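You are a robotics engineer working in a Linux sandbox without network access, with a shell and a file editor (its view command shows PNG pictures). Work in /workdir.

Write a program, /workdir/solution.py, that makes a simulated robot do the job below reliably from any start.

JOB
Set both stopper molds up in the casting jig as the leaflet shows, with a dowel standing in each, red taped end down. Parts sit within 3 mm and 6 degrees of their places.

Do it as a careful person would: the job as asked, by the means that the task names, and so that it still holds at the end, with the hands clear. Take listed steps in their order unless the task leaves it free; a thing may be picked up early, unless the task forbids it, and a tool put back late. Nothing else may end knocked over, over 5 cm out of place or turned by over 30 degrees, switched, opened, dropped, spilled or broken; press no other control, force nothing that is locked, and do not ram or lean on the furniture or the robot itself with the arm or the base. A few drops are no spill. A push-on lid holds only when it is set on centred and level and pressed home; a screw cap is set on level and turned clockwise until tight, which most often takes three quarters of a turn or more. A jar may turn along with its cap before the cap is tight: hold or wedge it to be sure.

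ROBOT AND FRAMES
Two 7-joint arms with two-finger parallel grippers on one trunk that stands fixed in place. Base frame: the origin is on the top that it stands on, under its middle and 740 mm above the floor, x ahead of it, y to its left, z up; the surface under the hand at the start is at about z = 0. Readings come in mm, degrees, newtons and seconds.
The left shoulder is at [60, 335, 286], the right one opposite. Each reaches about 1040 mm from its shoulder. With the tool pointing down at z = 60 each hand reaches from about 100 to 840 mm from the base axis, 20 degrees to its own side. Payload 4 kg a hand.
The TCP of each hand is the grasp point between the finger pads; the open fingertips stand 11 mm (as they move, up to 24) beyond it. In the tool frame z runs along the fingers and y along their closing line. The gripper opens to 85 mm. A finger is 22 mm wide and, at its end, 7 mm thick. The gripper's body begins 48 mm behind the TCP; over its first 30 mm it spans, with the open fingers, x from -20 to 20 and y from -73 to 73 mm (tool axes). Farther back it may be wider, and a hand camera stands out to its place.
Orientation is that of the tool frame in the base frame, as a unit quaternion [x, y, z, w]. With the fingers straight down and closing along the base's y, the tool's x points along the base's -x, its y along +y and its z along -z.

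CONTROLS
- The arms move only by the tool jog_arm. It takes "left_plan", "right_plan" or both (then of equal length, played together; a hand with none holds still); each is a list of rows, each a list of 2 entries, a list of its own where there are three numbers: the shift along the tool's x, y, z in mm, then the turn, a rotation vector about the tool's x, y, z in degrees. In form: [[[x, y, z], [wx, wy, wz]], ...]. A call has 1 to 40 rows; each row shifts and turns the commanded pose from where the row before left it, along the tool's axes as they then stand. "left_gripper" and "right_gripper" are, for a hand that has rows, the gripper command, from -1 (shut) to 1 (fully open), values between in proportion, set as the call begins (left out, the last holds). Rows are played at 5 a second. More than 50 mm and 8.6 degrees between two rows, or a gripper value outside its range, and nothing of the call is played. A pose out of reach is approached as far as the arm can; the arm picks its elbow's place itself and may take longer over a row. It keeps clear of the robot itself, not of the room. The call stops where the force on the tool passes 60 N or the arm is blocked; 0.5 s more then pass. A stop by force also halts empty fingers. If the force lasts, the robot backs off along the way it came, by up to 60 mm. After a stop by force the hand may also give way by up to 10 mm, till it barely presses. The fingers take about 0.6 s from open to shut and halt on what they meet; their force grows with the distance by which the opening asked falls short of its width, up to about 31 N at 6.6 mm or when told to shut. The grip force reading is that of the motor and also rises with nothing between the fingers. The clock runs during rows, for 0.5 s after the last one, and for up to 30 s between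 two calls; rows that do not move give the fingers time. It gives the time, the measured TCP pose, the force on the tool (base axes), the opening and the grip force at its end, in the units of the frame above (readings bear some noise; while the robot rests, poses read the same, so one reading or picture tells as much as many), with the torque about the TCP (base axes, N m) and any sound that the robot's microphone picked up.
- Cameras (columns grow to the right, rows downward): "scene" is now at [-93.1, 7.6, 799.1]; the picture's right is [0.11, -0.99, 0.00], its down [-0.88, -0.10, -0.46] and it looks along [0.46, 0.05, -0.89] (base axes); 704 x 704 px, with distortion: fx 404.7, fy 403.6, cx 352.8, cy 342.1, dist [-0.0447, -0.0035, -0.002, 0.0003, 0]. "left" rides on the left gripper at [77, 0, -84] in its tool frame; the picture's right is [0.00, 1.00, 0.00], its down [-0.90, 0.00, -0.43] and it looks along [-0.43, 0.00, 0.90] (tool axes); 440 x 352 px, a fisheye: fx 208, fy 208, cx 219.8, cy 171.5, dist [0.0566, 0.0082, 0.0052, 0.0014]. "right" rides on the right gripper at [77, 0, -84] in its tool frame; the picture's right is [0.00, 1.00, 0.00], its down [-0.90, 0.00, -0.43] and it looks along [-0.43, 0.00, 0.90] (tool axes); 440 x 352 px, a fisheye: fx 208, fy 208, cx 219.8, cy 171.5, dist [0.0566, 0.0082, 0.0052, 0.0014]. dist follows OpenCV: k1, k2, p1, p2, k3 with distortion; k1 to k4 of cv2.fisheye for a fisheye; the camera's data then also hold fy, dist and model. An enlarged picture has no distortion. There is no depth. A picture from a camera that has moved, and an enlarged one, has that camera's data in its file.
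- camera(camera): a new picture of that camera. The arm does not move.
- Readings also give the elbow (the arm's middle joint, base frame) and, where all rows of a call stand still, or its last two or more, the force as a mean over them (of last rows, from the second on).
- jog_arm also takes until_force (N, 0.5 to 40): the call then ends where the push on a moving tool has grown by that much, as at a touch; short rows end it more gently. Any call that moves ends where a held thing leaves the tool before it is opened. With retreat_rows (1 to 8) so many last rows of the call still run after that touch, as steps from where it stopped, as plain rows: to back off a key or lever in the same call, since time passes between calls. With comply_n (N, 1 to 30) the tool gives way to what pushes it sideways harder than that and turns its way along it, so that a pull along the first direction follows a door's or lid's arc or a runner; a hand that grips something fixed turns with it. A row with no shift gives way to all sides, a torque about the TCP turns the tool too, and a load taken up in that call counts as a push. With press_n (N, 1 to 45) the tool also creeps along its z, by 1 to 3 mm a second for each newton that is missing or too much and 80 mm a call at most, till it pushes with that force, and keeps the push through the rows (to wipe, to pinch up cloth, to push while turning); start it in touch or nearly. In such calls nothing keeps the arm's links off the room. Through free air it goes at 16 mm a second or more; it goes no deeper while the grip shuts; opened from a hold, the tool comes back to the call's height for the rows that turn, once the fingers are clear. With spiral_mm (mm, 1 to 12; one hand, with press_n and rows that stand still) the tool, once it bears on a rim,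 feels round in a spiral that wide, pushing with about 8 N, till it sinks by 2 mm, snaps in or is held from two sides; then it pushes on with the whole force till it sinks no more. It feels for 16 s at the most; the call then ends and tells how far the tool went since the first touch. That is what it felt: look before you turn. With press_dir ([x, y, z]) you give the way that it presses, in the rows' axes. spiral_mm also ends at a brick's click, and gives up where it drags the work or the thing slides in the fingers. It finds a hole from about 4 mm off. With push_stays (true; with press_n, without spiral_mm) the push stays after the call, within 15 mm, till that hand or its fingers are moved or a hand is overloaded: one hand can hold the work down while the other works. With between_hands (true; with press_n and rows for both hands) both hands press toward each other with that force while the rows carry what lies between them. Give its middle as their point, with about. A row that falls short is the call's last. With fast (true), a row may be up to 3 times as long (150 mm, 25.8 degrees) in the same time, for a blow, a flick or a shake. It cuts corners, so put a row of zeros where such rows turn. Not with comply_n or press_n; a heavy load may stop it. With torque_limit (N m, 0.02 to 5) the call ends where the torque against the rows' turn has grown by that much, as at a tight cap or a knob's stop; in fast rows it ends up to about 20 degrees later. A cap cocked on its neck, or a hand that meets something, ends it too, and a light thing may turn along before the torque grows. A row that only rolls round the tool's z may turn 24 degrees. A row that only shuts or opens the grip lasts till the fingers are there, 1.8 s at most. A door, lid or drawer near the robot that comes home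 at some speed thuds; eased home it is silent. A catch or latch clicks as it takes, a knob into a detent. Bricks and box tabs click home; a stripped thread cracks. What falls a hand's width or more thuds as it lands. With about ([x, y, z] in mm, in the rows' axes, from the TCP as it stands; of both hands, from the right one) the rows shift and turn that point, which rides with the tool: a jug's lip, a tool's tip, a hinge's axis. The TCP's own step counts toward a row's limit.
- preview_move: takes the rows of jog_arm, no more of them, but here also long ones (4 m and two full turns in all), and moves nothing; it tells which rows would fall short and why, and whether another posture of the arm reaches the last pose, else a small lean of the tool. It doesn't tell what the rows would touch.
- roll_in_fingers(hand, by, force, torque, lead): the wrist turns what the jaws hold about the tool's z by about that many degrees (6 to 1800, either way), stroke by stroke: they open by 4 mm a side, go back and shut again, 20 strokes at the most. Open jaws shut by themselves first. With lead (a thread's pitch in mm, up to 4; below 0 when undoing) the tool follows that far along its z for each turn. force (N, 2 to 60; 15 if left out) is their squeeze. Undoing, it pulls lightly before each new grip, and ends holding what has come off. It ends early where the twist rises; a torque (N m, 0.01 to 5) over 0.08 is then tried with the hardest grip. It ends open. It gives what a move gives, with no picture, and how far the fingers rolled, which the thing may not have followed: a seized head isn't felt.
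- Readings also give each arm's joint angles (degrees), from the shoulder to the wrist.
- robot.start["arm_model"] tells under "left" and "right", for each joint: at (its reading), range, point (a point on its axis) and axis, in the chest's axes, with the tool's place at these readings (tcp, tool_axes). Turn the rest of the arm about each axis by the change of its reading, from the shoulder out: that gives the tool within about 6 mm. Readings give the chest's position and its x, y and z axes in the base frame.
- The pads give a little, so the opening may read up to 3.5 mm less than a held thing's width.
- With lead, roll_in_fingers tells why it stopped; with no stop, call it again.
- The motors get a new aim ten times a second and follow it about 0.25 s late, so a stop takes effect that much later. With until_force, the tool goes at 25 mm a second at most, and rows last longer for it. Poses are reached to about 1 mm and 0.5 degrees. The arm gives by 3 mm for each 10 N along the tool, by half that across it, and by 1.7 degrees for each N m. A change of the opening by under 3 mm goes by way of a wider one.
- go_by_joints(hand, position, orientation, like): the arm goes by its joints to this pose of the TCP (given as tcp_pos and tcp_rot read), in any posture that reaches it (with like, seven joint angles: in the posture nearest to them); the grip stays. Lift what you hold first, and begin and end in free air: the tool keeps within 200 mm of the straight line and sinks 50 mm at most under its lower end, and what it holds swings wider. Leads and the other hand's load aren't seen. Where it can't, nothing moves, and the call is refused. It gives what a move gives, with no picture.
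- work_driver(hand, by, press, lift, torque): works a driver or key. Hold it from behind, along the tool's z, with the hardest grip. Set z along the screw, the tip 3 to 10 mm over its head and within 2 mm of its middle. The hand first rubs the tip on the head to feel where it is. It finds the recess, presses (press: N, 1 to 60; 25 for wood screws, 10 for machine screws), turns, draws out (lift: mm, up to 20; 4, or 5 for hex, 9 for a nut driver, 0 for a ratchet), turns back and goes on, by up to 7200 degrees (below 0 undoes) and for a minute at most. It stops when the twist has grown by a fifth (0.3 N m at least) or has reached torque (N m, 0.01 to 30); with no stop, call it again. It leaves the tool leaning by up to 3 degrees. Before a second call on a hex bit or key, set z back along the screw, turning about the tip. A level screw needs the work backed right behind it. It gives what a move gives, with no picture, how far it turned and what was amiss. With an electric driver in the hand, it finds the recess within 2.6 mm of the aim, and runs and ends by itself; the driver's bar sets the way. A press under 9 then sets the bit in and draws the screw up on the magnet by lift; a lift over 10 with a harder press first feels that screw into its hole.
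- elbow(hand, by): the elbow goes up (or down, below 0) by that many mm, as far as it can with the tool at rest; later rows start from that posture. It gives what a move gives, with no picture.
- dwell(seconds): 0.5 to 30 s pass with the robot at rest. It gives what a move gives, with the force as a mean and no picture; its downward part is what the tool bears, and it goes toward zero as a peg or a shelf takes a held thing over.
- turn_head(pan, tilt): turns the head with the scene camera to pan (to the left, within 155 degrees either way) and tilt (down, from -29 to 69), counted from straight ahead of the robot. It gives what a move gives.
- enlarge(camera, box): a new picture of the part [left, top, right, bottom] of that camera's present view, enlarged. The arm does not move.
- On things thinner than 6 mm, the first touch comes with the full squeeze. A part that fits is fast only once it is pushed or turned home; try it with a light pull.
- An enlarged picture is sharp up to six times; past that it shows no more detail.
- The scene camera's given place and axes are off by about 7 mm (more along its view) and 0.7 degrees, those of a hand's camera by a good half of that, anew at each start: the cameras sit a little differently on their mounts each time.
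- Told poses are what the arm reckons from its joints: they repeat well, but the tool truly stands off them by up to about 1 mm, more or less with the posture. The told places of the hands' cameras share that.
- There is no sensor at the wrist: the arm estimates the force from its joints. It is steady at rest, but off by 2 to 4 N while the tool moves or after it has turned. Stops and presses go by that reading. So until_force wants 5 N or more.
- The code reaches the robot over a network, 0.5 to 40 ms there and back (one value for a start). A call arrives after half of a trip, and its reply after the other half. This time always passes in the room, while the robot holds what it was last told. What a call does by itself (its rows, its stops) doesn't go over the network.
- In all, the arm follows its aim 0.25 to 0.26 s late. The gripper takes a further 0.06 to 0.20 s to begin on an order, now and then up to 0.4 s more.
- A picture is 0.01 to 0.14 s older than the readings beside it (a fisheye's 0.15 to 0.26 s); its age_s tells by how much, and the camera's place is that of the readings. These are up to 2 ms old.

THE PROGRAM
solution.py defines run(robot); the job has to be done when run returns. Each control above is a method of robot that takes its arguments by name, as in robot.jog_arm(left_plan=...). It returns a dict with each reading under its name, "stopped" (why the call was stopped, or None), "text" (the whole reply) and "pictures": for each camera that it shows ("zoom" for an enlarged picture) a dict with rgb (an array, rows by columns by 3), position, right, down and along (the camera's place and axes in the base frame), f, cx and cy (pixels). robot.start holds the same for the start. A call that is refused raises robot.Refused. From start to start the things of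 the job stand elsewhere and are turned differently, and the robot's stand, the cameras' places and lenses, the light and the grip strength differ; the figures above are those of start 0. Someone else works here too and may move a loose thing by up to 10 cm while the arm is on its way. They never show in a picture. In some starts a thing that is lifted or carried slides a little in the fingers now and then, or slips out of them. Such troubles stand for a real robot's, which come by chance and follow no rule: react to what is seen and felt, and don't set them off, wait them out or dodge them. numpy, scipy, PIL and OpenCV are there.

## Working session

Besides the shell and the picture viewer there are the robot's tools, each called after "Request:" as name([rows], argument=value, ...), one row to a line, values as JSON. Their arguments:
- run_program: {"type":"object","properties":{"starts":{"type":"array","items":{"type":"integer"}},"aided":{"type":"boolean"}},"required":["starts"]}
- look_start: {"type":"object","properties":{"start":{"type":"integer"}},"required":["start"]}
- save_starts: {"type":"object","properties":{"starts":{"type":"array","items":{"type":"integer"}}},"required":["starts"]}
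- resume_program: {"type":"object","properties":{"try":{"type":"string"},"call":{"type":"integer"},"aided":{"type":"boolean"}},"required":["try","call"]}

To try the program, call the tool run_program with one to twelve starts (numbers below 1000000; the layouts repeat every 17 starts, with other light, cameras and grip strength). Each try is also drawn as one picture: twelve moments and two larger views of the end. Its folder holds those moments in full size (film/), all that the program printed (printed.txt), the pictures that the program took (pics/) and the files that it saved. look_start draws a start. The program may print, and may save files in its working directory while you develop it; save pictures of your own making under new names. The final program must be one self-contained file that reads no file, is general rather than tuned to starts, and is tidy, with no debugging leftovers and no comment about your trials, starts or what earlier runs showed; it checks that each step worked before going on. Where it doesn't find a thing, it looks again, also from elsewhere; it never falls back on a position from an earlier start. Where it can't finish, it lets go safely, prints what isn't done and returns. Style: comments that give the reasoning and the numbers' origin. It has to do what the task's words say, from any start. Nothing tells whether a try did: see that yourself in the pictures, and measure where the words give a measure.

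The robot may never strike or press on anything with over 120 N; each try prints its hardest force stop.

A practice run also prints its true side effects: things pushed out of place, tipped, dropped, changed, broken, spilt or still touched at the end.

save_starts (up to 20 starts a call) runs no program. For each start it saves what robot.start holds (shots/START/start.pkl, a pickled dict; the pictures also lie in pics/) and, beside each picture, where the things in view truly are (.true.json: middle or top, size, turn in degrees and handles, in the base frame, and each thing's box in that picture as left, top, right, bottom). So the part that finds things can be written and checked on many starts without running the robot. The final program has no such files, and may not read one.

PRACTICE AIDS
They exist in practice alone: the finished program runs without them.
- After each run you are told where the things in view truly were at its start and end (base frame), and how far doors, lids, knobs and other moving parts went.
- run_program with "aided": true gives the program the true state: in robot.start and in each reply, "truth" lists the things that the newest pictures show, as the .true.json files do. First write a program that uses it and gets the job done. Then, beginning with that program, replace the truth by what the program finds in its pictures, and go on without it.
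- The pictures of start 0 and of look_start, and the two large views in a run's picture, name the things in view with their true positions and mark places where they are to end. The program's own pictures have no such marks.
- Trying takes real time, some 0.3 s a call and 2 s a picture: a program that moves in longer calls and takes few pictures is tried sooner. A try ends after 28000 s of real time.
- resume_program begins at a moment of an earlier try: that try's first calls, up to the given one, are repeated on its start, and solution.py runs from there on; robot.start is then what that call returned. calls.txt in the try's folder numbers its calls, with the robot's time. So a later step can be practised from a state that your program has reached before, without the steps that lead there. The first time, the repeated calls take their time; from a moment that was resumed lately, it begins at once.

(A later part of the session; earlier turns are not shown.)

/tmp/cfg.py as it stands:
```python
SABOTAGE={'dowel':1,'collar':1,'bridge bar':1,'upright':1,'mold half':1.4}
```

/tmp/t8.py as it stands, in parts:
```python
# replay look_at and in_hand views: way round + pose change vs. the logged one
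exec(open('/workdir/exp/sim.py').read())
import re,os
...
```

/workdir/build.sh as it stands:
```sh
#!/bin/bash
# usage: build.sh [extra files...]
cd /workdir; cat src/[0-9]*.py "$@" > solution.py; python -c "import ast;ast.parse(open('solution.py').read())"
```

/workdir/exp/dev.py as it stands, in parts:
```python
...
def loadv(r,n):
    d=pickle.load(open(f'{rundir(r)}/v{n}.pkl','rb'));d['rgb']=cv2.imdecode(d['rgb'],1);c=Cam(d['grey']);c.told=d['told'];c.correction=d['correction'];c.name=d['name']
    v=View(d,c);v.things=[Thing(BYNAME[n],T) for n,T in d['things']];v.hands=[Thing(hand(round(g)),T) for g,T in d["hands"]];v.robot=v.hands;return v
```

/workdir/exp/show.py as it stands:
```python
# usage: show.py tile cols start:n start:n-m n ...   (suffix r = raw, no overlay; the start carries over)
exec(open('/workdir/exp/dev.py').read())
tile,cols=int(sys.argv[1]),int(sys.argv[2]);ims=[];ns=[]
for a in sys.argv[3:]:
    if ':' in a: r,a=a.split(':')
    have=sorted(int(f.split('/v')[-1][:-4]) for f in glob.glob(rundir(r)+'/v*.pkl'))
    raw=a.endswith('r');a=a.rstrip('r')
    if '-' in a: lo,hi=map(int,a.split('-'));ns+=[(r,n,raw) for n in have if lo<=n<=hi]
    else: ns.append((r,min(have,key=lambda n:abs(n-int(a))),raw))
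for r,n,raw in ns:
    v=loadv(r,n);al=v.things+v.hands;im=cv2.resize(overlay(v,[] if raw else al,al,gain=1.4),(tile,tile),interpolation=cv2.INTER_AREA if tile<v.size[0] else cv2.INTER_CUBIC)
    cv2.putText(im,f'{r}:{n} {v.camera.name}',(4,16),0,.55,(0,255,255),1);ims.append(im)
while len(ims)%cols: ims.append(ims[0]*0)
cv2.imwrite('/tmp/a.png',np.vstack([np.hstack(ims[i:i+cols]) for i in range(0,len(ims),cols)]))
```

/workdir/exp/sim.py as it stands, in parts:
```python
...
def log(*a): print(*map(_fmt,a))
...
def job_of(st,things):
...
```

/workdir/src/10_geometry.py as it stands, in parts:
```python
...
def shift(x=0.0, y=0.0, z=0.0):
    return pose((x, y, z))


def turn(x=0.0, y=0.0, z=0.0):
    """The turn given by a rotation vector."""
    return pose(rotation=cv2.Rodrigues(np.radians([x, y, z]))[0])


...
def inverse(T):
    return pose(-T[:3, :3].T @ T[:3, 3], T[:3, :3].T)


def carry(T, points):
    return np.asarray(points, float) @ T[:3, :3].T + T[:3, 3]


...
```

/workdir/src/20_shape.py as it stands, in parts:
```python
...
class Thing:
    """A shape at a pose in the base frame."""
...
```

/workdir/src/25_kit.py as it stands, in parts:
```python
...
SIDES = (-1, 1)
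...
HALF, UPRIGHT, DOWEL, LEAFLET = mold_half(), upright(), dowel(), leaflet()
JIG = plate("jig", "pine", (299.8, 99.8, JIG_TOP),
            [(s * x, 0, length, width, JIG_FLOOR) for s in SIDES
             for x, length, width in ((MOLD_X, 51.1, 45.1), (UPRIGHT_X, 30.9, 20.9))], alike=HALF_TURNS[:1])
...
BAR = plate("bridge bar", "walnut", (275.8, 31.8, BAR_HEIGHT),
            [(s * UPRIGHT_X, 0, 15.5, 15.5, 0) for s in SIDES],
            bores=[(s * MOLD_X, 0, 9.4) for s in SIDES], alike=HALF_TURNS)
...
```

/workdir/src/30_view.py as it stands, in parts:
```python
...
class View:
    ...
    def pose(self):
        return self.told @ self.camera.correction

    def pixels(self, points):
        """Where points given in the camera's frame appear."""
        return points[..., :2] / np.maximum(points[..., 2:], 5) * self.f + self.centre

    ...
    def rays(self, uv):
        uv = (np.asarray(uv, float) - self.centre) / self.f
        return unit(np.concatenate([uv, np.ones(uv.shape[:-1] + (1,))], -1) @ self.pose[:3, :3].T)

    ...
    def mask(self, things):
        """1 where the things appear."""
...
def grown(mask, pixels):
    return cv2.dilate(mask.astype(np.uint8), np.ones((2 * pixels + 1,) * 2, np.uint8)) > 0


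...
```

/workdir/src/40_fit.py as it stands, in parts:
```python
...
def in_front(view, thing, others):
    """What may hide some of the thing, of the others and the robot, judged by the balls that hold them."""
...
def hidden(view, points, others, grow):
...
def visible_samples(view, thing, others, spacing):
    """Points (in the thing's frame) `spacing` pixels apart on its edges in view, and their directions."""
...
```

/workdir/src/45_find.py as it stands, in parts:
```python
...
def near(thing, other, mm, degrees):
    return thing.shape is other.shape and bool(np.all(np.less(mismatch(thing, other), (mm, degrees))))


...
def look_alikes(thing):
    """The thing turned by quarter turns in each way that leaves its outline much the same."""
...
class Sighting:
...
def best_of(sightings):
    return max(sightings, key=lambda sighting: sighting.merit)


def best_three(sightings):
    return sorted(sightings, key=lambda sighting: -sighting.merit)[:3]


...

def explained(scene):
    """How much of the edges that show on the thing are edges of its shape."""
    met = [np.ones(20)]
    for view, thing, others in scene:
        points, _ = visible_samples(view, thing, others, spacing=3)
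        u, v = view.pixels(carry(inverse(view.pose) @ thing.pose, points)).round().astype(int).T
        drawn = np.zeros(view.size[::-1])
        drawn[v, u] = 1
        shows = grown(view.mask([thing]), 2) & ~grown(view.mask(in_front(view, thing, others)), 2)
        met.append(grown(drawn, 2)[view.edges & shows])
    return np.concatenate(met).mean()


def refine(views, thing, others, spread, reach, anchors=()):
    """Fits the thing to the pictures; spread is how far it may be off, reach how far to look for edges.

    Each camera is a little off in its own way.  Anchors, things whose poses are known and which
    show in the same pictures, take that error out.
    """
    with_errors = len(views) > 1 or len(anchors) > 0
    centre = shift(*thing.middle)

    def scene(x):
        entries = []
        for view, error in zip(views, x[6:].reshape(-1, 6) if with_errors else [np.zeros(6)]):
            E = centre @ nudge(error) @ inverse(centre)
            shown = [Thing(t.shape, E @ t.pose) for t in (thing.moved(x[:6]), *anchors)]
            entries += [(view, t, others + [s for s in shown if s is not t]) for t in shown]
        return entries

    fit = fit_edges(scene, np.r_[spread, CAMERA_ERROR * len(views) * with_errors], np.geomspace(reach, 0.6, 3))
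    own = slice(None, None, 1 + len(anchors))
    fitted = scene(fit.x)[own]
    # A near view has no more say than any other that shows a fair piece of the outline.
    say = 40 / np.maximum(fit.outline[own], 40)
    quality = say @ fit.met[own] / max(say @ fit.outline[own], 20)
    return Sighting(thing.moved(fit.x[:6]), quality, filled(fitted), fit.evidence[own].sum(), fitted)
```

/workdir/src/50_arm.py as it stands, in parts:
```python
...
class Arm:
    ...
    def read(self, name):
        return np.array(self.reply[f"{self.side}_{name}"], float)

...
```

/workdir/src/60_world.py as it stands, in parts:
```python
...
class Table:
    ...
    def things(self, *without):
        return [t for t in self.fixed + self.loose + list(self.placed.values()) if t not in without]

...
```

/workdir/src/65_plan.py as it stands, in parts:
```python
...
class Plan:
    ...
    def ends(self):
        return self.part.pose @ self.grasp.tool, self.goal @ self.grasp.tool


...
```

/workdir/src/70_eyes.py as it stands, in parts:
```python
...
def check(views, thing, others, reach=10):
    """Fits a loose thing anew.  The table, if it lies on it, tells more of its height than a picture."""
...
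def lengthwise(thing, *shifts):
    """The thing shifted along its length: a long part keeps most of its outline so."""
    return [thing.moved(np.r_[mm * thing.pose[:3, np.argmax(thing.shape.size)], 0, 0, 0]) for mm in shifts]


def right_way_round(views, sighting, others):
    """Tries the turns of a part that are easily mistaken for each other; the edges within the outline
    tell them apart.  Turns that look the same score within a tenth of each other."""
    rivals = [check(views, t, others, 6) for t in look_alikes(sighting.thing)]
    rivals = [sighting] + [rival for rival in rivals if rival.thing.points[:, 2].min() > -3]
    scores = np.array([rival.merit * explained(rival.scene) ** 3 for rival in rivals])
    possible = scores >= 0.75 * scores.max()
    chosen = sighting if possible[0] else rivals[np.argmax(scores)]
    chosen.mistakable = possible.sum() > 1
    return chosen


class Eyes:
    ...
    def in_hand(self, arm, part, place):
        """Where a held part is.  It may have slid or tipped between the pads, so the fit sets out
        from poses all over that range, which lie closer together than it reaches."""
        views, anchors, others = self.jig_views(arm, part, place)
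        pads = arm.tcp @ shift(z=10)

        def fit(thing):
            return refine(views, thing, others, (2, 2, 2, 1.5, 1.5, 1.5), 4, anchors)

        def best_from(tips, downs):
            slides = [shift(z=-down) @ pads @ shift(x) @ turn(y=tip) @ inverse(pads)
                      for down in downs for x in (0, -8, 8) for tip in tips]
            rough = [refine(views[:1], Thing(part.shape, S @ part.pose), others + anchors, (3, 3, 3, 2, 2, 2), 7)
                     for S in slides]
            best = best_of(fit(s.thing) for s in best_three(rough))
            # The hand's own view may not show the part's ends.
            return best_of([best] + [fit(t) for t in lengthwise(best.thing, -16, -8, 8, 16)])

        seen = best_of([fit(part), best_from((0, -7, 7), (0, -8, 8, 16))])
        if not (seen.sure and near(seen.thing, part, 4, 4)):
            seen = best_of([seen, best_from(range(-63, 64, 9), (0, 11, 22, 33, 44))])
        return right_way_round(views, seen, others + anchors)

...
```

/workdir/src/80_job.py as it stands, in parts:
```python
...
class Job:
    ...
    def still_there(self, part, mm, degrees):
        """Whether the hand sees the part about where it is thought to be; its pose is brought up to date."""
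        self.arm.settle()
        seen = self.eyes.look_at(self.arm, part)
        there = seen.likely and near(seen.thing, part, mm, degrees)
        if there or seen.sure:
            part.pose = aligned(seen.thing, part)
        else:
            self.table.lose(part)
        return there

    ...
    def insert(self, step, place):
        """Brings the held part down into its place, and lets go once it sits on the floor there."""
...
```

```bash
cd /workdir && pkill -f t8.py; cat > /tmp/e.py <<'EOF'
import sys; sys.path.insert(0,'/workdir'); from sub import *
f='src/45_find.py'
cut(f,'def explained','def refine','''def explained(scene):
    """How much of the edges that show on the thing are edges of its shape."""
    met = [np.ones(20)]
    for view, thing, others in scene:
        uv = np.argwhere(view.edges & grown(view.mask([thing]), 2))[:, ::-1]
        eye = view.pose[:3, 3]
        uv = uv[~hidden(view, eye + view.rays(uv) * norm(thing.middle - eye), in_front(view, thing, others), 1)]
        points, _ = visible_samples(view, thing, others, spacing=2)
        drawn = view.pixels(carry(inverse(view.pose) @ thing.pose, points))
        met.append(cKDTree(drawn).query(uv)[0] < 3)
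    return np.concatenate(met).mean()


''')
EOF
python /tmp/e.py; cat > /tmp/t9.py <<'EOF'
# way round in hand: ratio of true to best rival
exec(open('/workdir/exp/sim.py').read())
import re,os
res=collections.defaultdict(list)
for d in sorted(glob.glob(sys.argv[1])):
    r=os.path.basename(d)
    if r in('026_start2','026_start3','026_start14'): continue
    for line in open(d+'/log.txt'):
        m=re.match(r'\d+s #(\d+) (look_at|in_hand) -> <([a-z ]+) \[(\S+) (\S+) (\S+)\].* q(\S+) f(\S+)',line)
        if not m or m[3]=='collar': continue
        n=int(m[1]);p=np.array([float(m[k]) for k in(4,5,6)]);v=loadv(r,n)
        if m[2]=='look_at':
            t=min([t for t in v.things if t.shape.name==m[3]],key=lambda t:norm(t.middle-p));o=[x for x in v.things if x is not t]
            s=check([v],t,o);views=[v]
        else:
            views=[loadv(r,n-1),v];t=v.things[-1];o=v.things[:-1]
            if norm(t.middle-p)>3: continue
            an=[x for x in o if x.shape is JIG];s=refine(views,t,[x for x in o if x not in an],(2,2,2,1.5,1.5,1.5),4,an)
        riv=[x for x in (check(views,x,o,6) for x in look_alikes(s.thing)) if x.thing.points[:,2].min()>-3]
        if not riv: continue
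        ex=[explained(x.scene) for x in [s]+riv];mm=np.array([x.merit for x in [s]+riv])+.01;m2=mm*np.array(ex)**3
        row=(mm[0]/mm[1:].max(),m2[0]/m2[1:].max(),ex[0]);res[m[2],m[3]].append(row)
        if row[1]<1: log(r,n,m[2],s,row)
for k in sorted(res): a=np.array(res[k],float);print(k,len(a),np.median(a,0),a.min(0))
EOF
export OMP_NUM_THREADS=1 OPENBLAS_NUM_THREADS=1
(python -u /tmp/t9.py '/workdir/runs/02[23]_start*' > /tmp/o1.txt 2>&1 &) ; timeout 560 python -u /tmp/t9.py '/workdir/runs/02[56]_start*' | cut -c1-220| tail -40; sleep 200; cat /tmp/o1.txt | cut -c1-220
```

```text
('in_hand', 'bridge bar') 6 [ 4.93 15.86  0.62] [3.64 9.86 0.56]
('in_hand', 'dowel') 10 [1.39 1.62 0.73] [1.33 1.53 0.65]
('in_hand', 'mold half') 29 [2.02 8.23 0.78] [0.97 2.99 0.4 ]
('in_hand', 'upright') 13 [ 4.6  13.5   0.61] [2.84 9.96 0.49]
('look_at', 'dowel') 37 [1.4  1.5  0.64] [1.33 1.37 0.55]
('look_at', 'mold half') 30 [1.9  7.42 0.93] [1.12 2.29 0.37]
('look_at', 'upright') 22 [ 9.07 75.5   0.67] [ 3.38 16.77  0.55]
023_start16 209 look_at <mold half [421.3 -116.0 22.7] yaw 117.9 up [0.01 0 -1]> q0.94 f0.97 e125 [0.54 0.24 0.76]
('in_hand', 'bridge bar') 16 [3.09 9.4  0.68] [1.87 4.87 0.61]
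('in_hand', 'dowel') 33 [1.41 1.66 0.71] [1.25 1.42 0.6 ]
('in_hand', 'mold half') 82 [1.98 8.67 0.87] [0.93 1.97 0.5 ]
('in_hand', 'upright') 39 [ 4.14 17.43  0.63] [2.3  5.62 0.52]
('look_at', 'bridge bar') 1 [12.06 41.18  0.74] [12.06 41.18  0.74]
('look_at', 'dowel') 36 [1.41 1.57 0.74] [1.31 1.39 0.55]
('look_at', 'mold half') 84 [2.11 6.79 0.97] [0.54 0.24 0.55]
('look_at', 'upright') 38 [ 12.57 113.31   0.76] [ 2.43 10.33  0.56]
```

```bash
cd /workdir && sed -i 's/rival.merit \* explained(rival.scene)/rival.merit * rival.filled * explained(rival.scene)/' src/70_eyes.py && ./build.sh exp/log.py
```

```text
(no output)
```

Request:
run_program(starts=[34,36,37,39,42,49])

```text
start 34: the program ran to its end; ended at 839 s after 477 calls; force stops 0; side effects: none; picture: runs/027_start34/film.png
truly, at the start (base frame, mm): mold half middle [184.0, 180.0, 23.0], turned -45.0 degrees; mold half middle [455.0, 284.0, 23.0], turned -117.0 degrees; mold half middle [449.0, 10.0, 23.0], turned -157.0 degrees; mold half middle [239.0, 415.0, 23.0], turned -42.0 degrees; mold collar middle [381.0, 279.0, 10.0], turned 92.0 degrees; upright middle [302.0, -271.0, 62.0], turned 99.0 degrees; taped dowel middle [350.0, -235.0, 89.0], turned -90.0 degrees; upright middle [460.0, -89.0, 62.0], turned 3.0 degrees; taped dowel middle [350.0, -315.0, 89.0], turned -90.0 degrees; bridge bar middle [156.0, -32.0, 10.0], turned 57.0 degrees; leaflet middle [604.0, -20.0, 133.0], turned -90.0 degrees; brass post middle [392.0, -440.0, 93.0], turned -90.0 degrees; long stem middle [392.0, -480.0, 55.0], turned -90.0 degrees; short stem middle [348.0, -460.0, 35.0], turned -90.0 degrees; long stem middle [392.0, -520.0, 55.0], turned -90.0 degrees; short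 stem middle [348.0, -500.0, 35.0], turned -90.0 degrees
truly, at the end (base frame, mm): mold half middle [347.0, -68.0, 33.0], turned 90.0 degrees; mold half middle [325.0, -68.0, 33.0], turned -90.0 degrees; mold half middle [324.0, 28.0, 33.0], turned -90.0 degrees; mold half middle [346.0, 28.0, 33.0], turned 90.0 degrees; mold collar middle [336.0, -19.0, 34.0], turned -90.0 degrees; upright middle [335.0, -138.0, 72.0], turned -90.0 degrees; taped dowel middle [334.0, 28.0, 107.0], turned -90.0 degrees; upright middle [335.0, 98.0, 72.0], turned -90.0 degrees; taped dowel middle [335.0, -67.0, 107.0], turned -90.0 degrees; bridge bar middle [335.0, -20.0, 120.0], turned -90.0 degrees; raindrop middle [243.0, -674.0, 18.0], turned -90.0 degrees; walnut base middle [335.0, -760.0, 13.0], turned -90.0 degrees; raindrop middle [243.0, -618.0, 18.0], turned -90.0 degrees; red scrap tray middle [330.0, 730.0, 13.0], turned -90.0 degrees; thumb nut middle [467.0, 928.0, 131.0], turned -90.0 degrees; lantern frame middle [415.0, 980.0, 107.0], turned -90.0 degrees
bridge bar: the part does not go in
All ten parts are seen at their places.

start 36: the program ran to its end; ended at 619 s after 411 calls; force stops 0; side effects: none; picture: runs/027_start36/film.png
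truly, at the start (base frame, mm): mold half middle [135.0, 218.0, 23.0], turned -25.0 degrees; mold half middle [149.0, -26.0, 23.0], turned -81.0 degrees; mold half middle [453.0, 256.0, 23.0], turned 113.0 degrees; mold half middle [282.0, 401.0, 23.0], turned 56.0 degrees; mold collar middle [349.0, 241.0, 10.0], turned 105.0 degrees; upright middle [466.0, -62.0, 62.0], turned 141.0 degrees; taped dowel middle [350.0, -235.0, 89.0], turned -90.0 degrees; upright middle [209.0, -373.0, 62.0], turned -18.0 degrees; taped dowel middle [350.0, -315.0, 89.0], turned -90.0 degrees; bridge bar middle [240.0, -25.0, 10.0], turned -85.0 degrees; leaflet middle [608.0, -53.0, 133.0], turned -89.0 degrees; brass post middle [392.0, -440.0, 93.0], turned -90.0 degrees; long stem middle [392.0, -480.0, 55.0], turned -90.0 degrees; short stem middle [348.0, -460.0, 35.0], turned -90.0 degrees
truly, at the end (base frame, mm): mold half middle [346.0, -68.0, 33.0], turned 90.0 degrees; mold half middle [324.0, 28.0, 33.0], turned -90.0 degrees; mold half middle [324.0, -68.0, 33.0], turned -90.0 degrees; mold half middle [346.0, 28.0, 33.0], turned 90.0 degrees; mold collar middle [335.0, -20.0, 34.0], turned -90.0 degrees; upright middle [335.0, 98.0, 72.0], turned -90.0 degrees; taped dowel middle [335.0, 27.0, 107.0], turned -90.0 degrees; upright middle [335.0, -138.0, 72.0], turned 90.0 degrees; taped dowel middle [335.0, -68.0, 107.0], turned -90.0 degrees; bridge bar middle [335.0, -20.0, 120.0], turned -90.0 degrees; raindrop middle [243.0, -674.0, 18.0], turned -90.0 degrees; walnut base middle [335.0, -760.0, 13.0], turned -90.0 degrees; raindrop middle [243.0, -618.0, 18.0], turned -90.0 degrees; red scrap tray middle [330.0, 730.0, 13.0], turned -90.0 degrees; thumb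 nut middle [467.0, 928.0, 131.0], turned -90.0 degrees; amber pane middle [415.0, 928.0, 56.0], turned 0.0 degrees
All ten parts are seen at their places.

start 37: the program ran to its end; ended at 611 s after 401 calls; force stops 0; side effects: none; picture: runs/027_start37/film.png
truly, at the start (base frame, mm): mold half middle [242.0, 258.0, 23.0], turned 17.0 degrees; mold half middle [489.0, 331.0, 23.0], turned 32.0 degrees; mold half middle [257.0, 125.0, 23.0], turned -70.0 degrees; mold half middle [208.0, 406.0, 23.0], turned -31.0 degrees; mold collar middle [366.0, 270.0, 10.0], turned -113.0 degrees; upright middle [427.0, -16.0, 62.0], turned 91.0 degrees; taped dowel middle [350.0, -235.0, 89.0], turned -90.0 degrees; upright middle [480.0, -294.0, 62.0], turned -140.0 degrees; taped dowel middle [350.0, -315.0, 89.0], turned -90.0 degrees; bridge bar middle [165.0, -49.0, 10.0], turned 83.0 degrees; leaflet middle [581.0, 24.0, 133.0], turned -92.0 degrees; brass post middle [392.0, -440.0, 93.0], turned -90.0 degrees; long stem middle [392.0, -480.0, 55.0], turned -90.0 degrees; short stem middle [348.0, -460.0, 35.0], turned -90.0 degrees; short stem middle [348.0, -500.0, 35.0], turned -90.0 degrees; long stem middle [392.0, -520.0, 55.0], turned -90.0 degrees
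truly, at the end (base frame, mm): mold half middle [324.0, -68.0, 33.0], turned -90.0 degrees; mold half middle [324.0, 28.0, 33.0], turned -90.0 degrees; mold half middle [346.0, -68.0, 33.0], turned 90.0 degrees; mold half middle [346.0, 28.0, 33.0], turned 90.0 degrees; mold collar middle [335.0, -20.0, 34.0], turned 90.0 degrees; upright middle [335.0, 98.0, 72.0], turned -90.0 degrees; taped dowel middle [335.0, 28.0, 107.0], turned -89.0 degrees; upright middle [335.0, -138.0, 72.0], turned 90.0 degrees; taped dowel middle [334.0, -68.0, 107.0], turned -90.0 degrees; bridge bar middle [334.0, -20.0, 120.0], turned -90.0 degrees; raindrop middle [243.0, -674.0, 18.0], turned -90.0 degrees; walnut base middle [335.0, -760.0, 13.0], turned -90.0 degrees; lantern roof middle [415.0, 980.0, 138.0], turned -90.0 degrees; raindrop middle [243.0, -618.0, 18.0], turned -90.0 degrees; red scrap tray middle [330.0, 730.0, 13.0], turned -90.0 degrees; thumb nut middle [467.0, 928.0, 131.0], turned -90.0 degrees
All ten parts are seen at their places.

start 39: the program ran to its end; ended at 714 s after 453 calls; force stops 0; side effects: none; picture: runs/027_start39/film.png
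truly, at the start (base frame, mm): mold half middle [69.0, 185.0, 23.0], turned -75.0 degrees; mold half middle [100.0, 64.0, 23.0], turned 40.0 degrees; mold half middle [315.0, 205.0, 23.0], turned -95.0 degrees; mold half middle [167.0, 314.0, 23.0], turned 127.0 degrees; mold collar middle [443.0, 409.0, 10.0], turned 142.0 degrees; upright middle [410.0, -296.0, 62.0], turned -96.0 degrees; taped dowel middle [250.0, -135.0, 89.0], turned -90.0 degrees; upright middle [447.0, -217.0, 62.0], turned 112.0 degrees; taped dowel middle [250.0, -215.0, 89.0], turned -90.0 degrees; bridge bar middle [370.0, 61.0, 10.0], turned -89.0 degrees; leaflet middle [516.0, 57.0, 133.0], turned -91.0 degrees; brass post middle [292.0, -340.0, 93.0], turned -90.0 degrees
truly, at the end (base frame, mm): mold half middle [224.0, 32.0, 33.0], turned -90.0 degrees; mold half middle [246.0, 32.0, 33.0], turned 90.0 degrees; mold half middle [224.0, 128.0, 33.0], turned -90.0 degrees; mold half middle [246.0, 128.0, 33.0], turned 90.0 degrees; mold collar middle [235.0, 79.0, 34.0], turned -90.0 degrees; upright middle [235.0, -38.0, 72.0], turned 90.0 degrees; taped dowel middle [235.0, 128.0, 107.0], turned -89.0 degrees; upright middle [235.0, 198.0, 72.0], turned -90.0 degrees; taped dowel middle [235.0, 32.0, 107.0], turned -90.0 degrees; bridge bar middle [234.0, 80.0, 120.0], turned 90.0 degrees; red scrap tray middle [230.0, 830.0, 13.0], turned -90.0 degrees; amber pane middle [370.0, 845.0, 52.0], turned -90.0 degrees; walnut base middle [235.0, -660.0, 13.0], turned -90.0 degrees; raindrop middle [143.0, -574.0, 18.0], turned -90.0 degrees
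All ten parts are seen at their places.

start 42: the program ran to its end; ended at 660 s after 451 calls; force stops 0; side effects: none; picture: runs/027_start42/film.png
truly, at the start (base frame, mm): mold half middle [412.0, 158.0, 23.0], turned 104.0 degrees; mold half middle [269.0, 174.0, 23.0], turned -37.0 degrees; mold half middle [116.0, 32.0, 23.0], turned 59.0 degrees; mold half middle [160.0, 280.0, 23.0], turned 178.0 degrees; mold collar middle [289.0, 352.0, 10.0], turned -11.0 degrees; upright middle [151.0, -153.0, 62.0], turned -61.0 degrees; taped dowel middle [300.0, -235.0, 89.0], turned -90.0 degrees; upright middle [129.0, -265.0, 62.0], turned 6.0 degrees; taped dowel middle [300.0, -315.0, 89.0], turned -90.0 degrees; bridge bar middle [178.0, 30.0, 10.0], turned 88.0 degrees; leaflet middle [519.0, -130.0, 133.0], turned -91.0 degrees; brass post middle [342.0, -440.0, 93.0], turned -90.0 degrees; long stem middle [342.0, -480.0, 55.0], turned -90.0 degrees; short stem middle [298.0, -460.0, 35.0], turned -90.0 degrees; long stem middle [342.0, -520.0, 55.0], turned -90.0 degrees; brass post middle [342.0, -560.0, 93.0], turned -90.0 degrees
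truly, at the end (base frame, mm): mold half middle [275.0, 29.0, 33.0], turned -90.0 degrees; mold half middle [275.0, -67.0, 33.0], turned -90.0 degrees; mold half middle [297.0, -67.0, 33.0], turned 90.0 degrees; mold half middle [297.0, 29.0, 33.0], turned 90.0 degrees; mold collar middle [286.0, -19.0, 34.0], turned 90.0 degrees; upright middle [285.0, 98.0, 72.0], turned 90.0 degrees; taped dowel middle [285.0, 29.0, 107.0], turned -90.0 degrees; upright middle [285.0, -138.0, 72.0], turned 90.0 degrees; taped dowel middle [285.0, -68.0, 107.0], turned -90.0 degrees; bridge bar middle [285.0, -20.0, 120.0], turned -90.0 degrees; raindrop middle [193.0, -674.0, 18.0], turned -90.0 degrees; walnut base middle [285.0, -760.0, 13.0], turned -90.0 degrees; red scrap tray middle [280.0, 730.0, 13.0], turned -90.0 degrees; raindrop middle [193.0, -618.0, 18.0], turned -90.0 degrees; brass post middle [342.0, -560.0, 93.0], turned -90.0 degrees; amber pane middle [420.0, 745.0, 52.0], turned -90.0 degrees
bridge bar: the part is not where the hand expected it
All ten parts are seen at their places.

start 49: the program ran to its end; ended at 625 s after 420 calls; force stops 0; side effects: none; picture: runs/027_start49/film.png
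truly, at the start (base frame, mm): mold half middle [87.0, 37.0, 23.0], turned -32.0 degrees; mold half middle [111.0, 133.0, 23.0], turned -160.0 degrees; mold half middle [93.0, 230.0, 23.0], turned -48.0 degrees; mold half middle [104.0, -67.0, 23.0], turned 103.0 degrees; mold collar middle [549.0, 154.0, 10.0], turned -95.0 degrees; upright middle [244.0, -431.0, 62.0], turned 106.0 degrees; taped dowel middle [350.0, -335.0, 89.0], turned -90.0 degrees; upright middle [399.0, -282.0, 62.0], turned 142.0 degrees; taped dowel middle [350.0, -415.0, 89.0], turned -90.0 degrees; bridge bar middle [224.0, -168.0, 10.0], turned -87.0 degrees; leaflet middle [551.0, -181.0, 133.0], turned -90.0 degrees; brass post middle [392.0, -540.0, 93.0], turned -90.0 degrees; long stem middle [392.0, -580.0, 55.0], turned -90.0 degrees; short stem middle [348.0, -560.0, 35.0], turned -90.0 degrees
truly, at the end (base frame, mm): mold half middle [346.0, -168.0, 33.0], turned 90.0 degrees; mold half middle [324.0, -72.0, 33.0], turned -90.0 degrees; mold half middle [346.0, -72.0, 33.0], turned 90.0 degrees; mold half middle [324.0, -168.0, 33.0], turned -90.0 degrees; mold collar middle [336.0, -121.0, 34.0], turned 90.0 degrees; upright middle [335.0, -238.0, 72.0], turned -90.0 degrees; taped dowel middle [335.0, -167.0, 107.0], turned -90.0 degrees; upright middle [335.0, -2.0, 72.0], turned -90.0 degrees; taped dowel middle [335.0, -72.0, 107.0], turned -90.0 degrees; bridge bar middle [335.0, -120.0, 120.0], turned 90.0 degrees; lantern roof middle [415.0, 880.0, 138.0], turned -90.0 degrees; raindrop middle [243.0, -774.0, 18.0], turned -90.0 degrees; raindrop middle [243.0, -718.0, 18.0], turned -90.0 degrees; lantern frame middle [415.0, 880.0, 107.0], turned -90.0 degrees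; brass post middle [392.0, -660.0, 93.0], turned -90.0 degrees; raindrop middle [243.0, -662.0, 18.0], turned -90.0 degrees
All ten parts are seen at their places.
```

```bash
cd /workdir; grep -n "attempt bridge" runs/027_start34/log.txt; awk '/attempt bridge/{c++} c>=1' runs/027_start34/log.txt | grep -v "confirm\|placed" | head -60 | cut -c1-170; echo; awk '/attempt bridge/{c++} c>=1' runs/027_start42/log.txt | grep -v "placed" | head -20 | cut -c1-200
```

```text
161:474s #300 > attempt bridge bar
206:697s #368 > attempt bridge bar
474s #300 > attempt bridge bar
474s #300 choose -> Plan(right <bridge bar [156.3 -31.4 10.1] yaw 57.0 up [0 0 1]> tcp [156.3 -31.4 26.2] lean 0/0 cam 57/-90 w 32 gc 0.0 open 52 cost 0.2) (0.3)
474s #300 > travel T([156.6 -31.7 166.2] cam 57 lean 0)
481s #307 look_at -> <bridge bar [155.9 -31.9 10.42] yaw 57.0 up [0 -0 1]> q0.99 f1.00 e167 (0.2)
486s #310 look_at -> <bridge bar [158.0 -35.3 10.11] yaw 57.7 up [0 -0 1]> q0.69 f0.72 e52 (0.2)
490s #313 > travel T([334.8 -19.58 205.0] cam -90 lean 0)
497s #318 in_hand -> <bridge bar [336.0 -21.3 187.7] yaw -90.0 up [-0 0.01 1]> q0.69 f0.78 e155 (22.3)
497s #318 hold changed [0.9 -0 0.92 0.75 0.04 0.11]
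523s #322 in_hand -> <bridge bar [334.9 -14.95 151.0] yaw -90.6 up [0.01 -0.01 1]> q0.71 f0.79 e161 (21.1)
523s #322 hold changed [-5.65 0.46 -1.59 -0.21 0.88 0.57]
523s #322 > travel T([335.3 -24.3 204.3] cam -89 lean 1)
546s #327 in_hand -> <bridge bar [336.8 -36.5 186.2] yaw -89.4 up [-0.02 0.01 1]> q0.68 f0.77 e144 (22.0)
546s #327 hold changed [16.34 -0.76 1.64 0.37 -0.91 -0.68]
546s #327 > travel T([314.6 -7.93 205.8] cam -90 lean 1)
570s #332 in_hand -> <bridge bar [315.6 -3.3 187.9] yaw -90.2 up [0 -0 1]> q0.61 f0.77 e140 (20.7)
570s #332 hold changed [-16.93 -0.12 0.39 0.03 0.45 0.3]
570s #332 > travel T([354.6 -24.9 206.2] cam -90 lean 1)
592s #337 in_hand -> <bridge bar [355.3 -21.9 188.5] yaw -90.1 up [-0.01 -0 1]> q0.65 f0.75 e144 (21.6)
592s #337 hold changed [1.21 0 -0.16 -0.2 -0.1 -0.03]
618s #341 in_hand -> <bridge bar [334.9 -26.8 150.0] yaw -90.6 up [0.01 -0 1]> q0.70 f0.81 e160 (21.3)
618s #341 hold changed [6.62 0.53 -0.84 0.08 0.85 0.49]
618s #341 > travel T([335.0 -17.04 205.3] cam -89 lean 1)
641s #346 in_hand -> <bridge bar [335.9 -13 188.2] yaw -89.7 up [-0.02 0 1]> q0.63 f0.76 e139 (21.0)
641s #346 hold changed [-7.22 -0.47 0.61 0.03 -0.8 -0.49]
641s #346 ! attempt Trouble('the part does not go in')
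641s #346 > put_aside
641s #346 > set_down T([250.0 300.0 0] cam 45 lean 180)
641s #346 > travel T([253.9 303.1 67.6] cam 45 lean 1)
669s #351 in_hand -> <bridge bar [256.0 304.2 52.8] yaw 45.3 up [0.01 -0.01 1]> q0.72 f1.00 e147 (12.0)
669s #351 hold changed [6.92 0.4 -1.4 -1.07 0.33 -0.23]
685s #353 lowered -15 True [-0.77 0.33 -0.48 0.28 0.56 -0.33] [75.0 63.0 6 53.0 -6 64.0 -25.0]
689s #355 > survey
689s #355 > travel T([150.0 -790.0 380.0] cam 30 lean 0)
697s #361   candidate <bridge bar [190.6 238.3 9.59] yaw 45.3 up [0 -0.01 1]> q0.97 f1.00 e380
697s #368 > attempt bridge bar
697s #368 choose -> Plan(right <bridge bar [190.6 238.3 9.59] yaw 45.3 up [0 -0.01 1]> tcp [190.5 238.4 25.7] lean 1/0 cam -135/90 w 32 gc 0.0 open 52 cost 4.2) (0.4)
697s #368 > travel T([189.6 239.0 130.7] cam -135 lean 1)
710s #375 look_at -> <bridge bar [190.7 238.3 9.89] yaw 45.2 up [-0 -0 1]> q0.96 f1.00 e161 (0.1)
715s #378 look_at -> <bridge bar [190.8 238.1 10.05] yaw 45.0 up [0 0 1]> q0.99 f1.00 e103 (0.2)
718s #380 > travel T([335.1 -18.86 203.9] cam 90 lean 0)
726s #385 in_hand -> <bridge bar [335.7 -19.51 187.0] yaw -89.7 up [0 0.01 1]> q0.99 f1.00 e381 (4.0)
726s #385 hold changed [-0.01 -0.1 -0.18 -0.63 0.02 -0.22]
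733s #389 in_hand -> <bridge bar [335.8 -19.31 147.8] yaw -89.7 up [-0 -0 1]> q0.99 f1.00 e389 (4.2)
733s #389 hold changed [0.2 0.06 -0.04 0.09 0.05 -0.01]
741s #395 steered 5 [0.55 0.04 -28.0 -0.26 -0.18 -0.36]
745s #396 lowered -4 True [-0.35 -0.16 -0.46 -0.26 -0.18 -0.36] [54.0 27.0 8 107.0 -5 47.0 47.0]
750s #401 in place? <bridge bar [335.1 -18.96 120.7] yaw -89.7 up [-0 0.01 1]> q0.97 f1.00 e425 [0.81 0.54]
750s #401 > attempt left dowel
750s #401 choose -> Plan(right <dowel [350.6 -234.8 88.1] yaw -90.0 up [-0 -0 1]> tcp [350.6 -234.9 154.1] lean 0/0 cam 90/90 w 8 gc 0.0 open 28 cost 0.3) (0.5)
750s #401 > travel T([350.8 -235.0 294.1] cam 90 lean 0)
757s #408 look_at -> <dowel [351.1 -235.0 89.8] yaw -89.9 up [-0 0 1]> q0.98 f0.99 e98 (0.1)
761s #411 look_at -> <dowel [350.7 -235.2 89.4] yaw -89.9 up [-0 0 1]> q0.96 f0.99 e97 (0.2)
764s #413 > travel T([335.9 29.4 306.4] cam 90 lean 0)
768s #418 in_hand -> <dowel [336.6 30.1 239.0] yaw -90.2 up [0.01 0.01 1]> q0.94 f0.99 e137 (3.1)
768s #418 hold changed [0.92 0.97 -0.47 -0.05 -0.04 0.23]
774s #422 in_hand -> <dowel [335.7 29.1 220.9] yaw -90.3 up [0 -0.01 1]> q0.94 f0.99 e139 (3.0)
774s #422 hold changed [-0.12 0.02 0.1 0.13 -0.04 0.1]
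778s #424 steered 2 [0.24 -0.11 -113.3 0.02 -0.31 0.22]
785s #425 lowered -4 True [0.34 -0.11 -0.68 0.02 -0.31 0.22] [57.0 27.0 7 97.0 -4 56.0 41.0]
789s #430 in place? <dowel [334.3 28.7 108.0] yaw -90.1 up [0 -0 1]> q0.99 f0.98 e105 [1.22 0.32]

480s #315 > attempt bridge bar
480s #315 choose -> Plan(left <bridge bar [177.6 29.4 10.8] yaw 88.1 up [0 0 1]> tcp [177.6 29.4 26.9] lean 0/0 cam -92/90 w 32 gc 0.0 open 52 cost 0.2) (0.2)
480s #315 > travel T([177.7 29.3 166.9] cam -92 lean 0)
488s #319   confirm <bridge bar [177.6 29.4 10.8] yaw 88.1 up [0 0 1]> <bridge bar [178.4 29.8 10.24] yaw 87.9 up [-0 -0 1]> q0.91 f0.99 e93
491s #322 look_at -> <bridge bar [178.2 29.9 10.52] yaw 87.9 up [-0 -0 1]> q0.98 f1.00 e163 (0.2)
497s #325 ! attempt Trouble('the part is not where the hand expected it')
497s #325 > survey
497s #325 > travel T([150.0 790.0 380.0] cam -30 lean 0)
504s #329   confirm <dowel [301.5 -235.0 88.0] yaw -89.7 up [-0 -0 1]> <dowel [301.6 -234.5 87.9] yaw -89.7 up [-0 -0.01 1]> q1.00 f0.97 e17
504s #329   confirm <dowel [301.6 -315.3 88.0] yaw -89.9 up [-0 -0 1]> <dowel [301.7 -314.5 87.9] yaw -90.0 up [-0.01 -0.01 1]> q1.00 f0.97 e19
504s #330   confirm <bridge bar [178.2 29.9 10.52] yaw 87.9 up [-0 -0 1]> <bridge bar [171.2 29.7 9.95] yaw 86.9 up [0 -0 1]> q0.10 f0.00 e-139
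504s #331   candidate <bridge bar [134.5 58.3 10.84] yaw 86.8 up [0 0 1]> q1.00 f1.00 e323
504s #338 > attempt bridge bar
504s #338 choose -> Plan(right <bridge bar [134.5 58.3 10.84] yaw 86.8 up [0 0 1]> tcp [134.6 58.2 27.0] lean 0/0 cam 87/-90 w 32 gc 0.0 open 52 cost 0.5) (0.1)
504s #338 > travel T([134.9 58.0 167.0] cam 87 lean 0)
516s #342   confirm <bridge bar [134.5 58.3 10.84] yaw 86.8 up [0 0 1]> <bridge bar [134.2 59.0 10.01] yaw 86.9 up [0 -0 1]> q0.98 f1.00 e103
519s #345 look_at -> <bridge bar [135.0 58.7 10.12] yaw 86.9 up [0 -0 1]> q0.94 f1.00 e148 (0.2)
524s #348 look_at -> <bridge bar [135.1 58.7 10.65] yaw 86.9 up [0 -0 1]> q0.98 f1.00 e97 (0.2)
528s #350 > travel T([285.6 -18.74 204.3] cam -90 lean 0)
535s #355 in_hand -> <bridge bar [284.8 -20.1 188.8] yaw -89.8 up [-0 0.01 1]> q0.99 f1.00 e376 (4.8)
```

```bash
cd /workdir && python exp/show.py 440 4 027_start34:307 310 317 318
```

```text
(no output)
```

View /tmp/a.png

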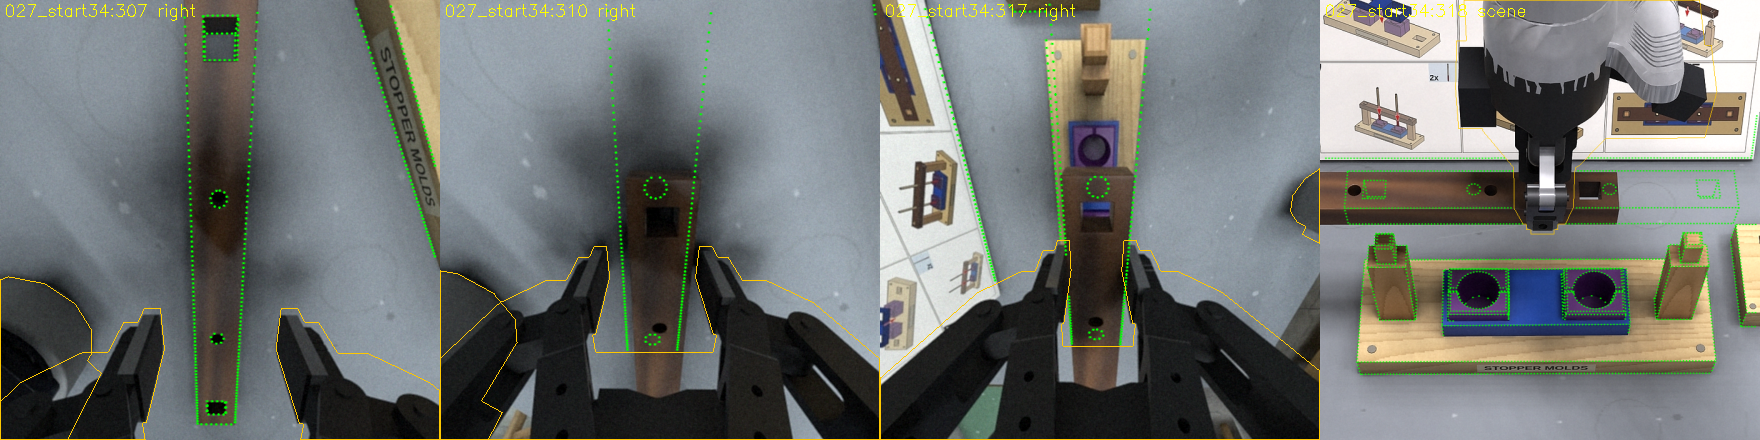

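```bash
cd /workdir && cat > /tmp/e.py <<'EOF'
import sys; sys.path.insert(0,'/workdir'); from sub import *
sub('src/80_job.py','there = seen.likely and near(','there = seen.good and near(')
f='src/70_eyes.py'
cut(f,'        def best_from','        return right_way_round(views, seen, others + anchors)','''        def best_from(tips, downs, along):
            slides = [shift(z=-down) @ pads @ shift(x) @ turn(y=tip) @ inverse(pads)
                      for down in downs for x in (0, -8, 8) for tip in tips]
            rough = [refine(views[:1], Thing(part.shape, S @ part.pose), others + anchors, (3, 3, 3, 2, 2, 2), 7)
                     for S in slides]
            best = best_of(fit(s.thing) for s in best_three(rough))
            # The hand's own view may not show the part's ends.
            shifts = [s * mm for mm in np.arange(8, along + 1, 8) for s in SIDES]
            return best_of([best] + [fit(t) for t in lengthwise(best.thing, *shifts)])

        seen = best_of([fit(part), best_from((0, -7, 7), (0, -8, 8, 16), 16)])
        if not (seen.sure and near(seen.thing, part, 4, 4)):
            seen = best_of([seen, best_from(range(-63, 64, 9), (0, 11, 22, 33, 44), 0.4 * part.shape.size.max())])
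''')
EOF
python /tmp/e.py; cat > exp/t_hand.py <<'EOF'
# usage: t_hand.py rundir n... : replays in_hand
exec(open('/workdir/exp/sim.py').read())
r=sys.argv[1]
for n in map(int,sys.argv[2:]):
    v=loadv(r,n);views=[loadv(r,n-1),v];t=v.things[-1];job=job_of(int(r.split('start')[1]),v.things[:-1]);tb=job.table
    an=[tb.jig]+[x for x in tb.placed.values() if x.shape is BAR and t.shape is DOWEL]
    job.eyes.jig_views=lambda *a:(views,an,tb.things(*an))
    k=views[0].camera.name=='right';arm=job.arms[k];arm.tcp=v.hands[k].pose;t0=time.time()
    log(t,job.eyes.in_hand(arm,t,t),time.time()-t0)
EOF
python exp/t_hand.py 027_start34 318; echo "SABOTAGE={'dowel':.6,'collar':.7,'bridge bar':.7,'upright':.6,'mold half':.5}" > /tmp/cfg.py; ./build.sh exp/log.py exp/sab.py /tmp/cfg.py
```

```text
<bridge bar [335.8 -20.4 188.6] yaw -89.9 up [-0.01 -0 1]> <bridge bar [335.8 63.8 188.2] yaw -90.0 up [-0 0.01 1]> q0.99 f1.00 e277 23.3
```

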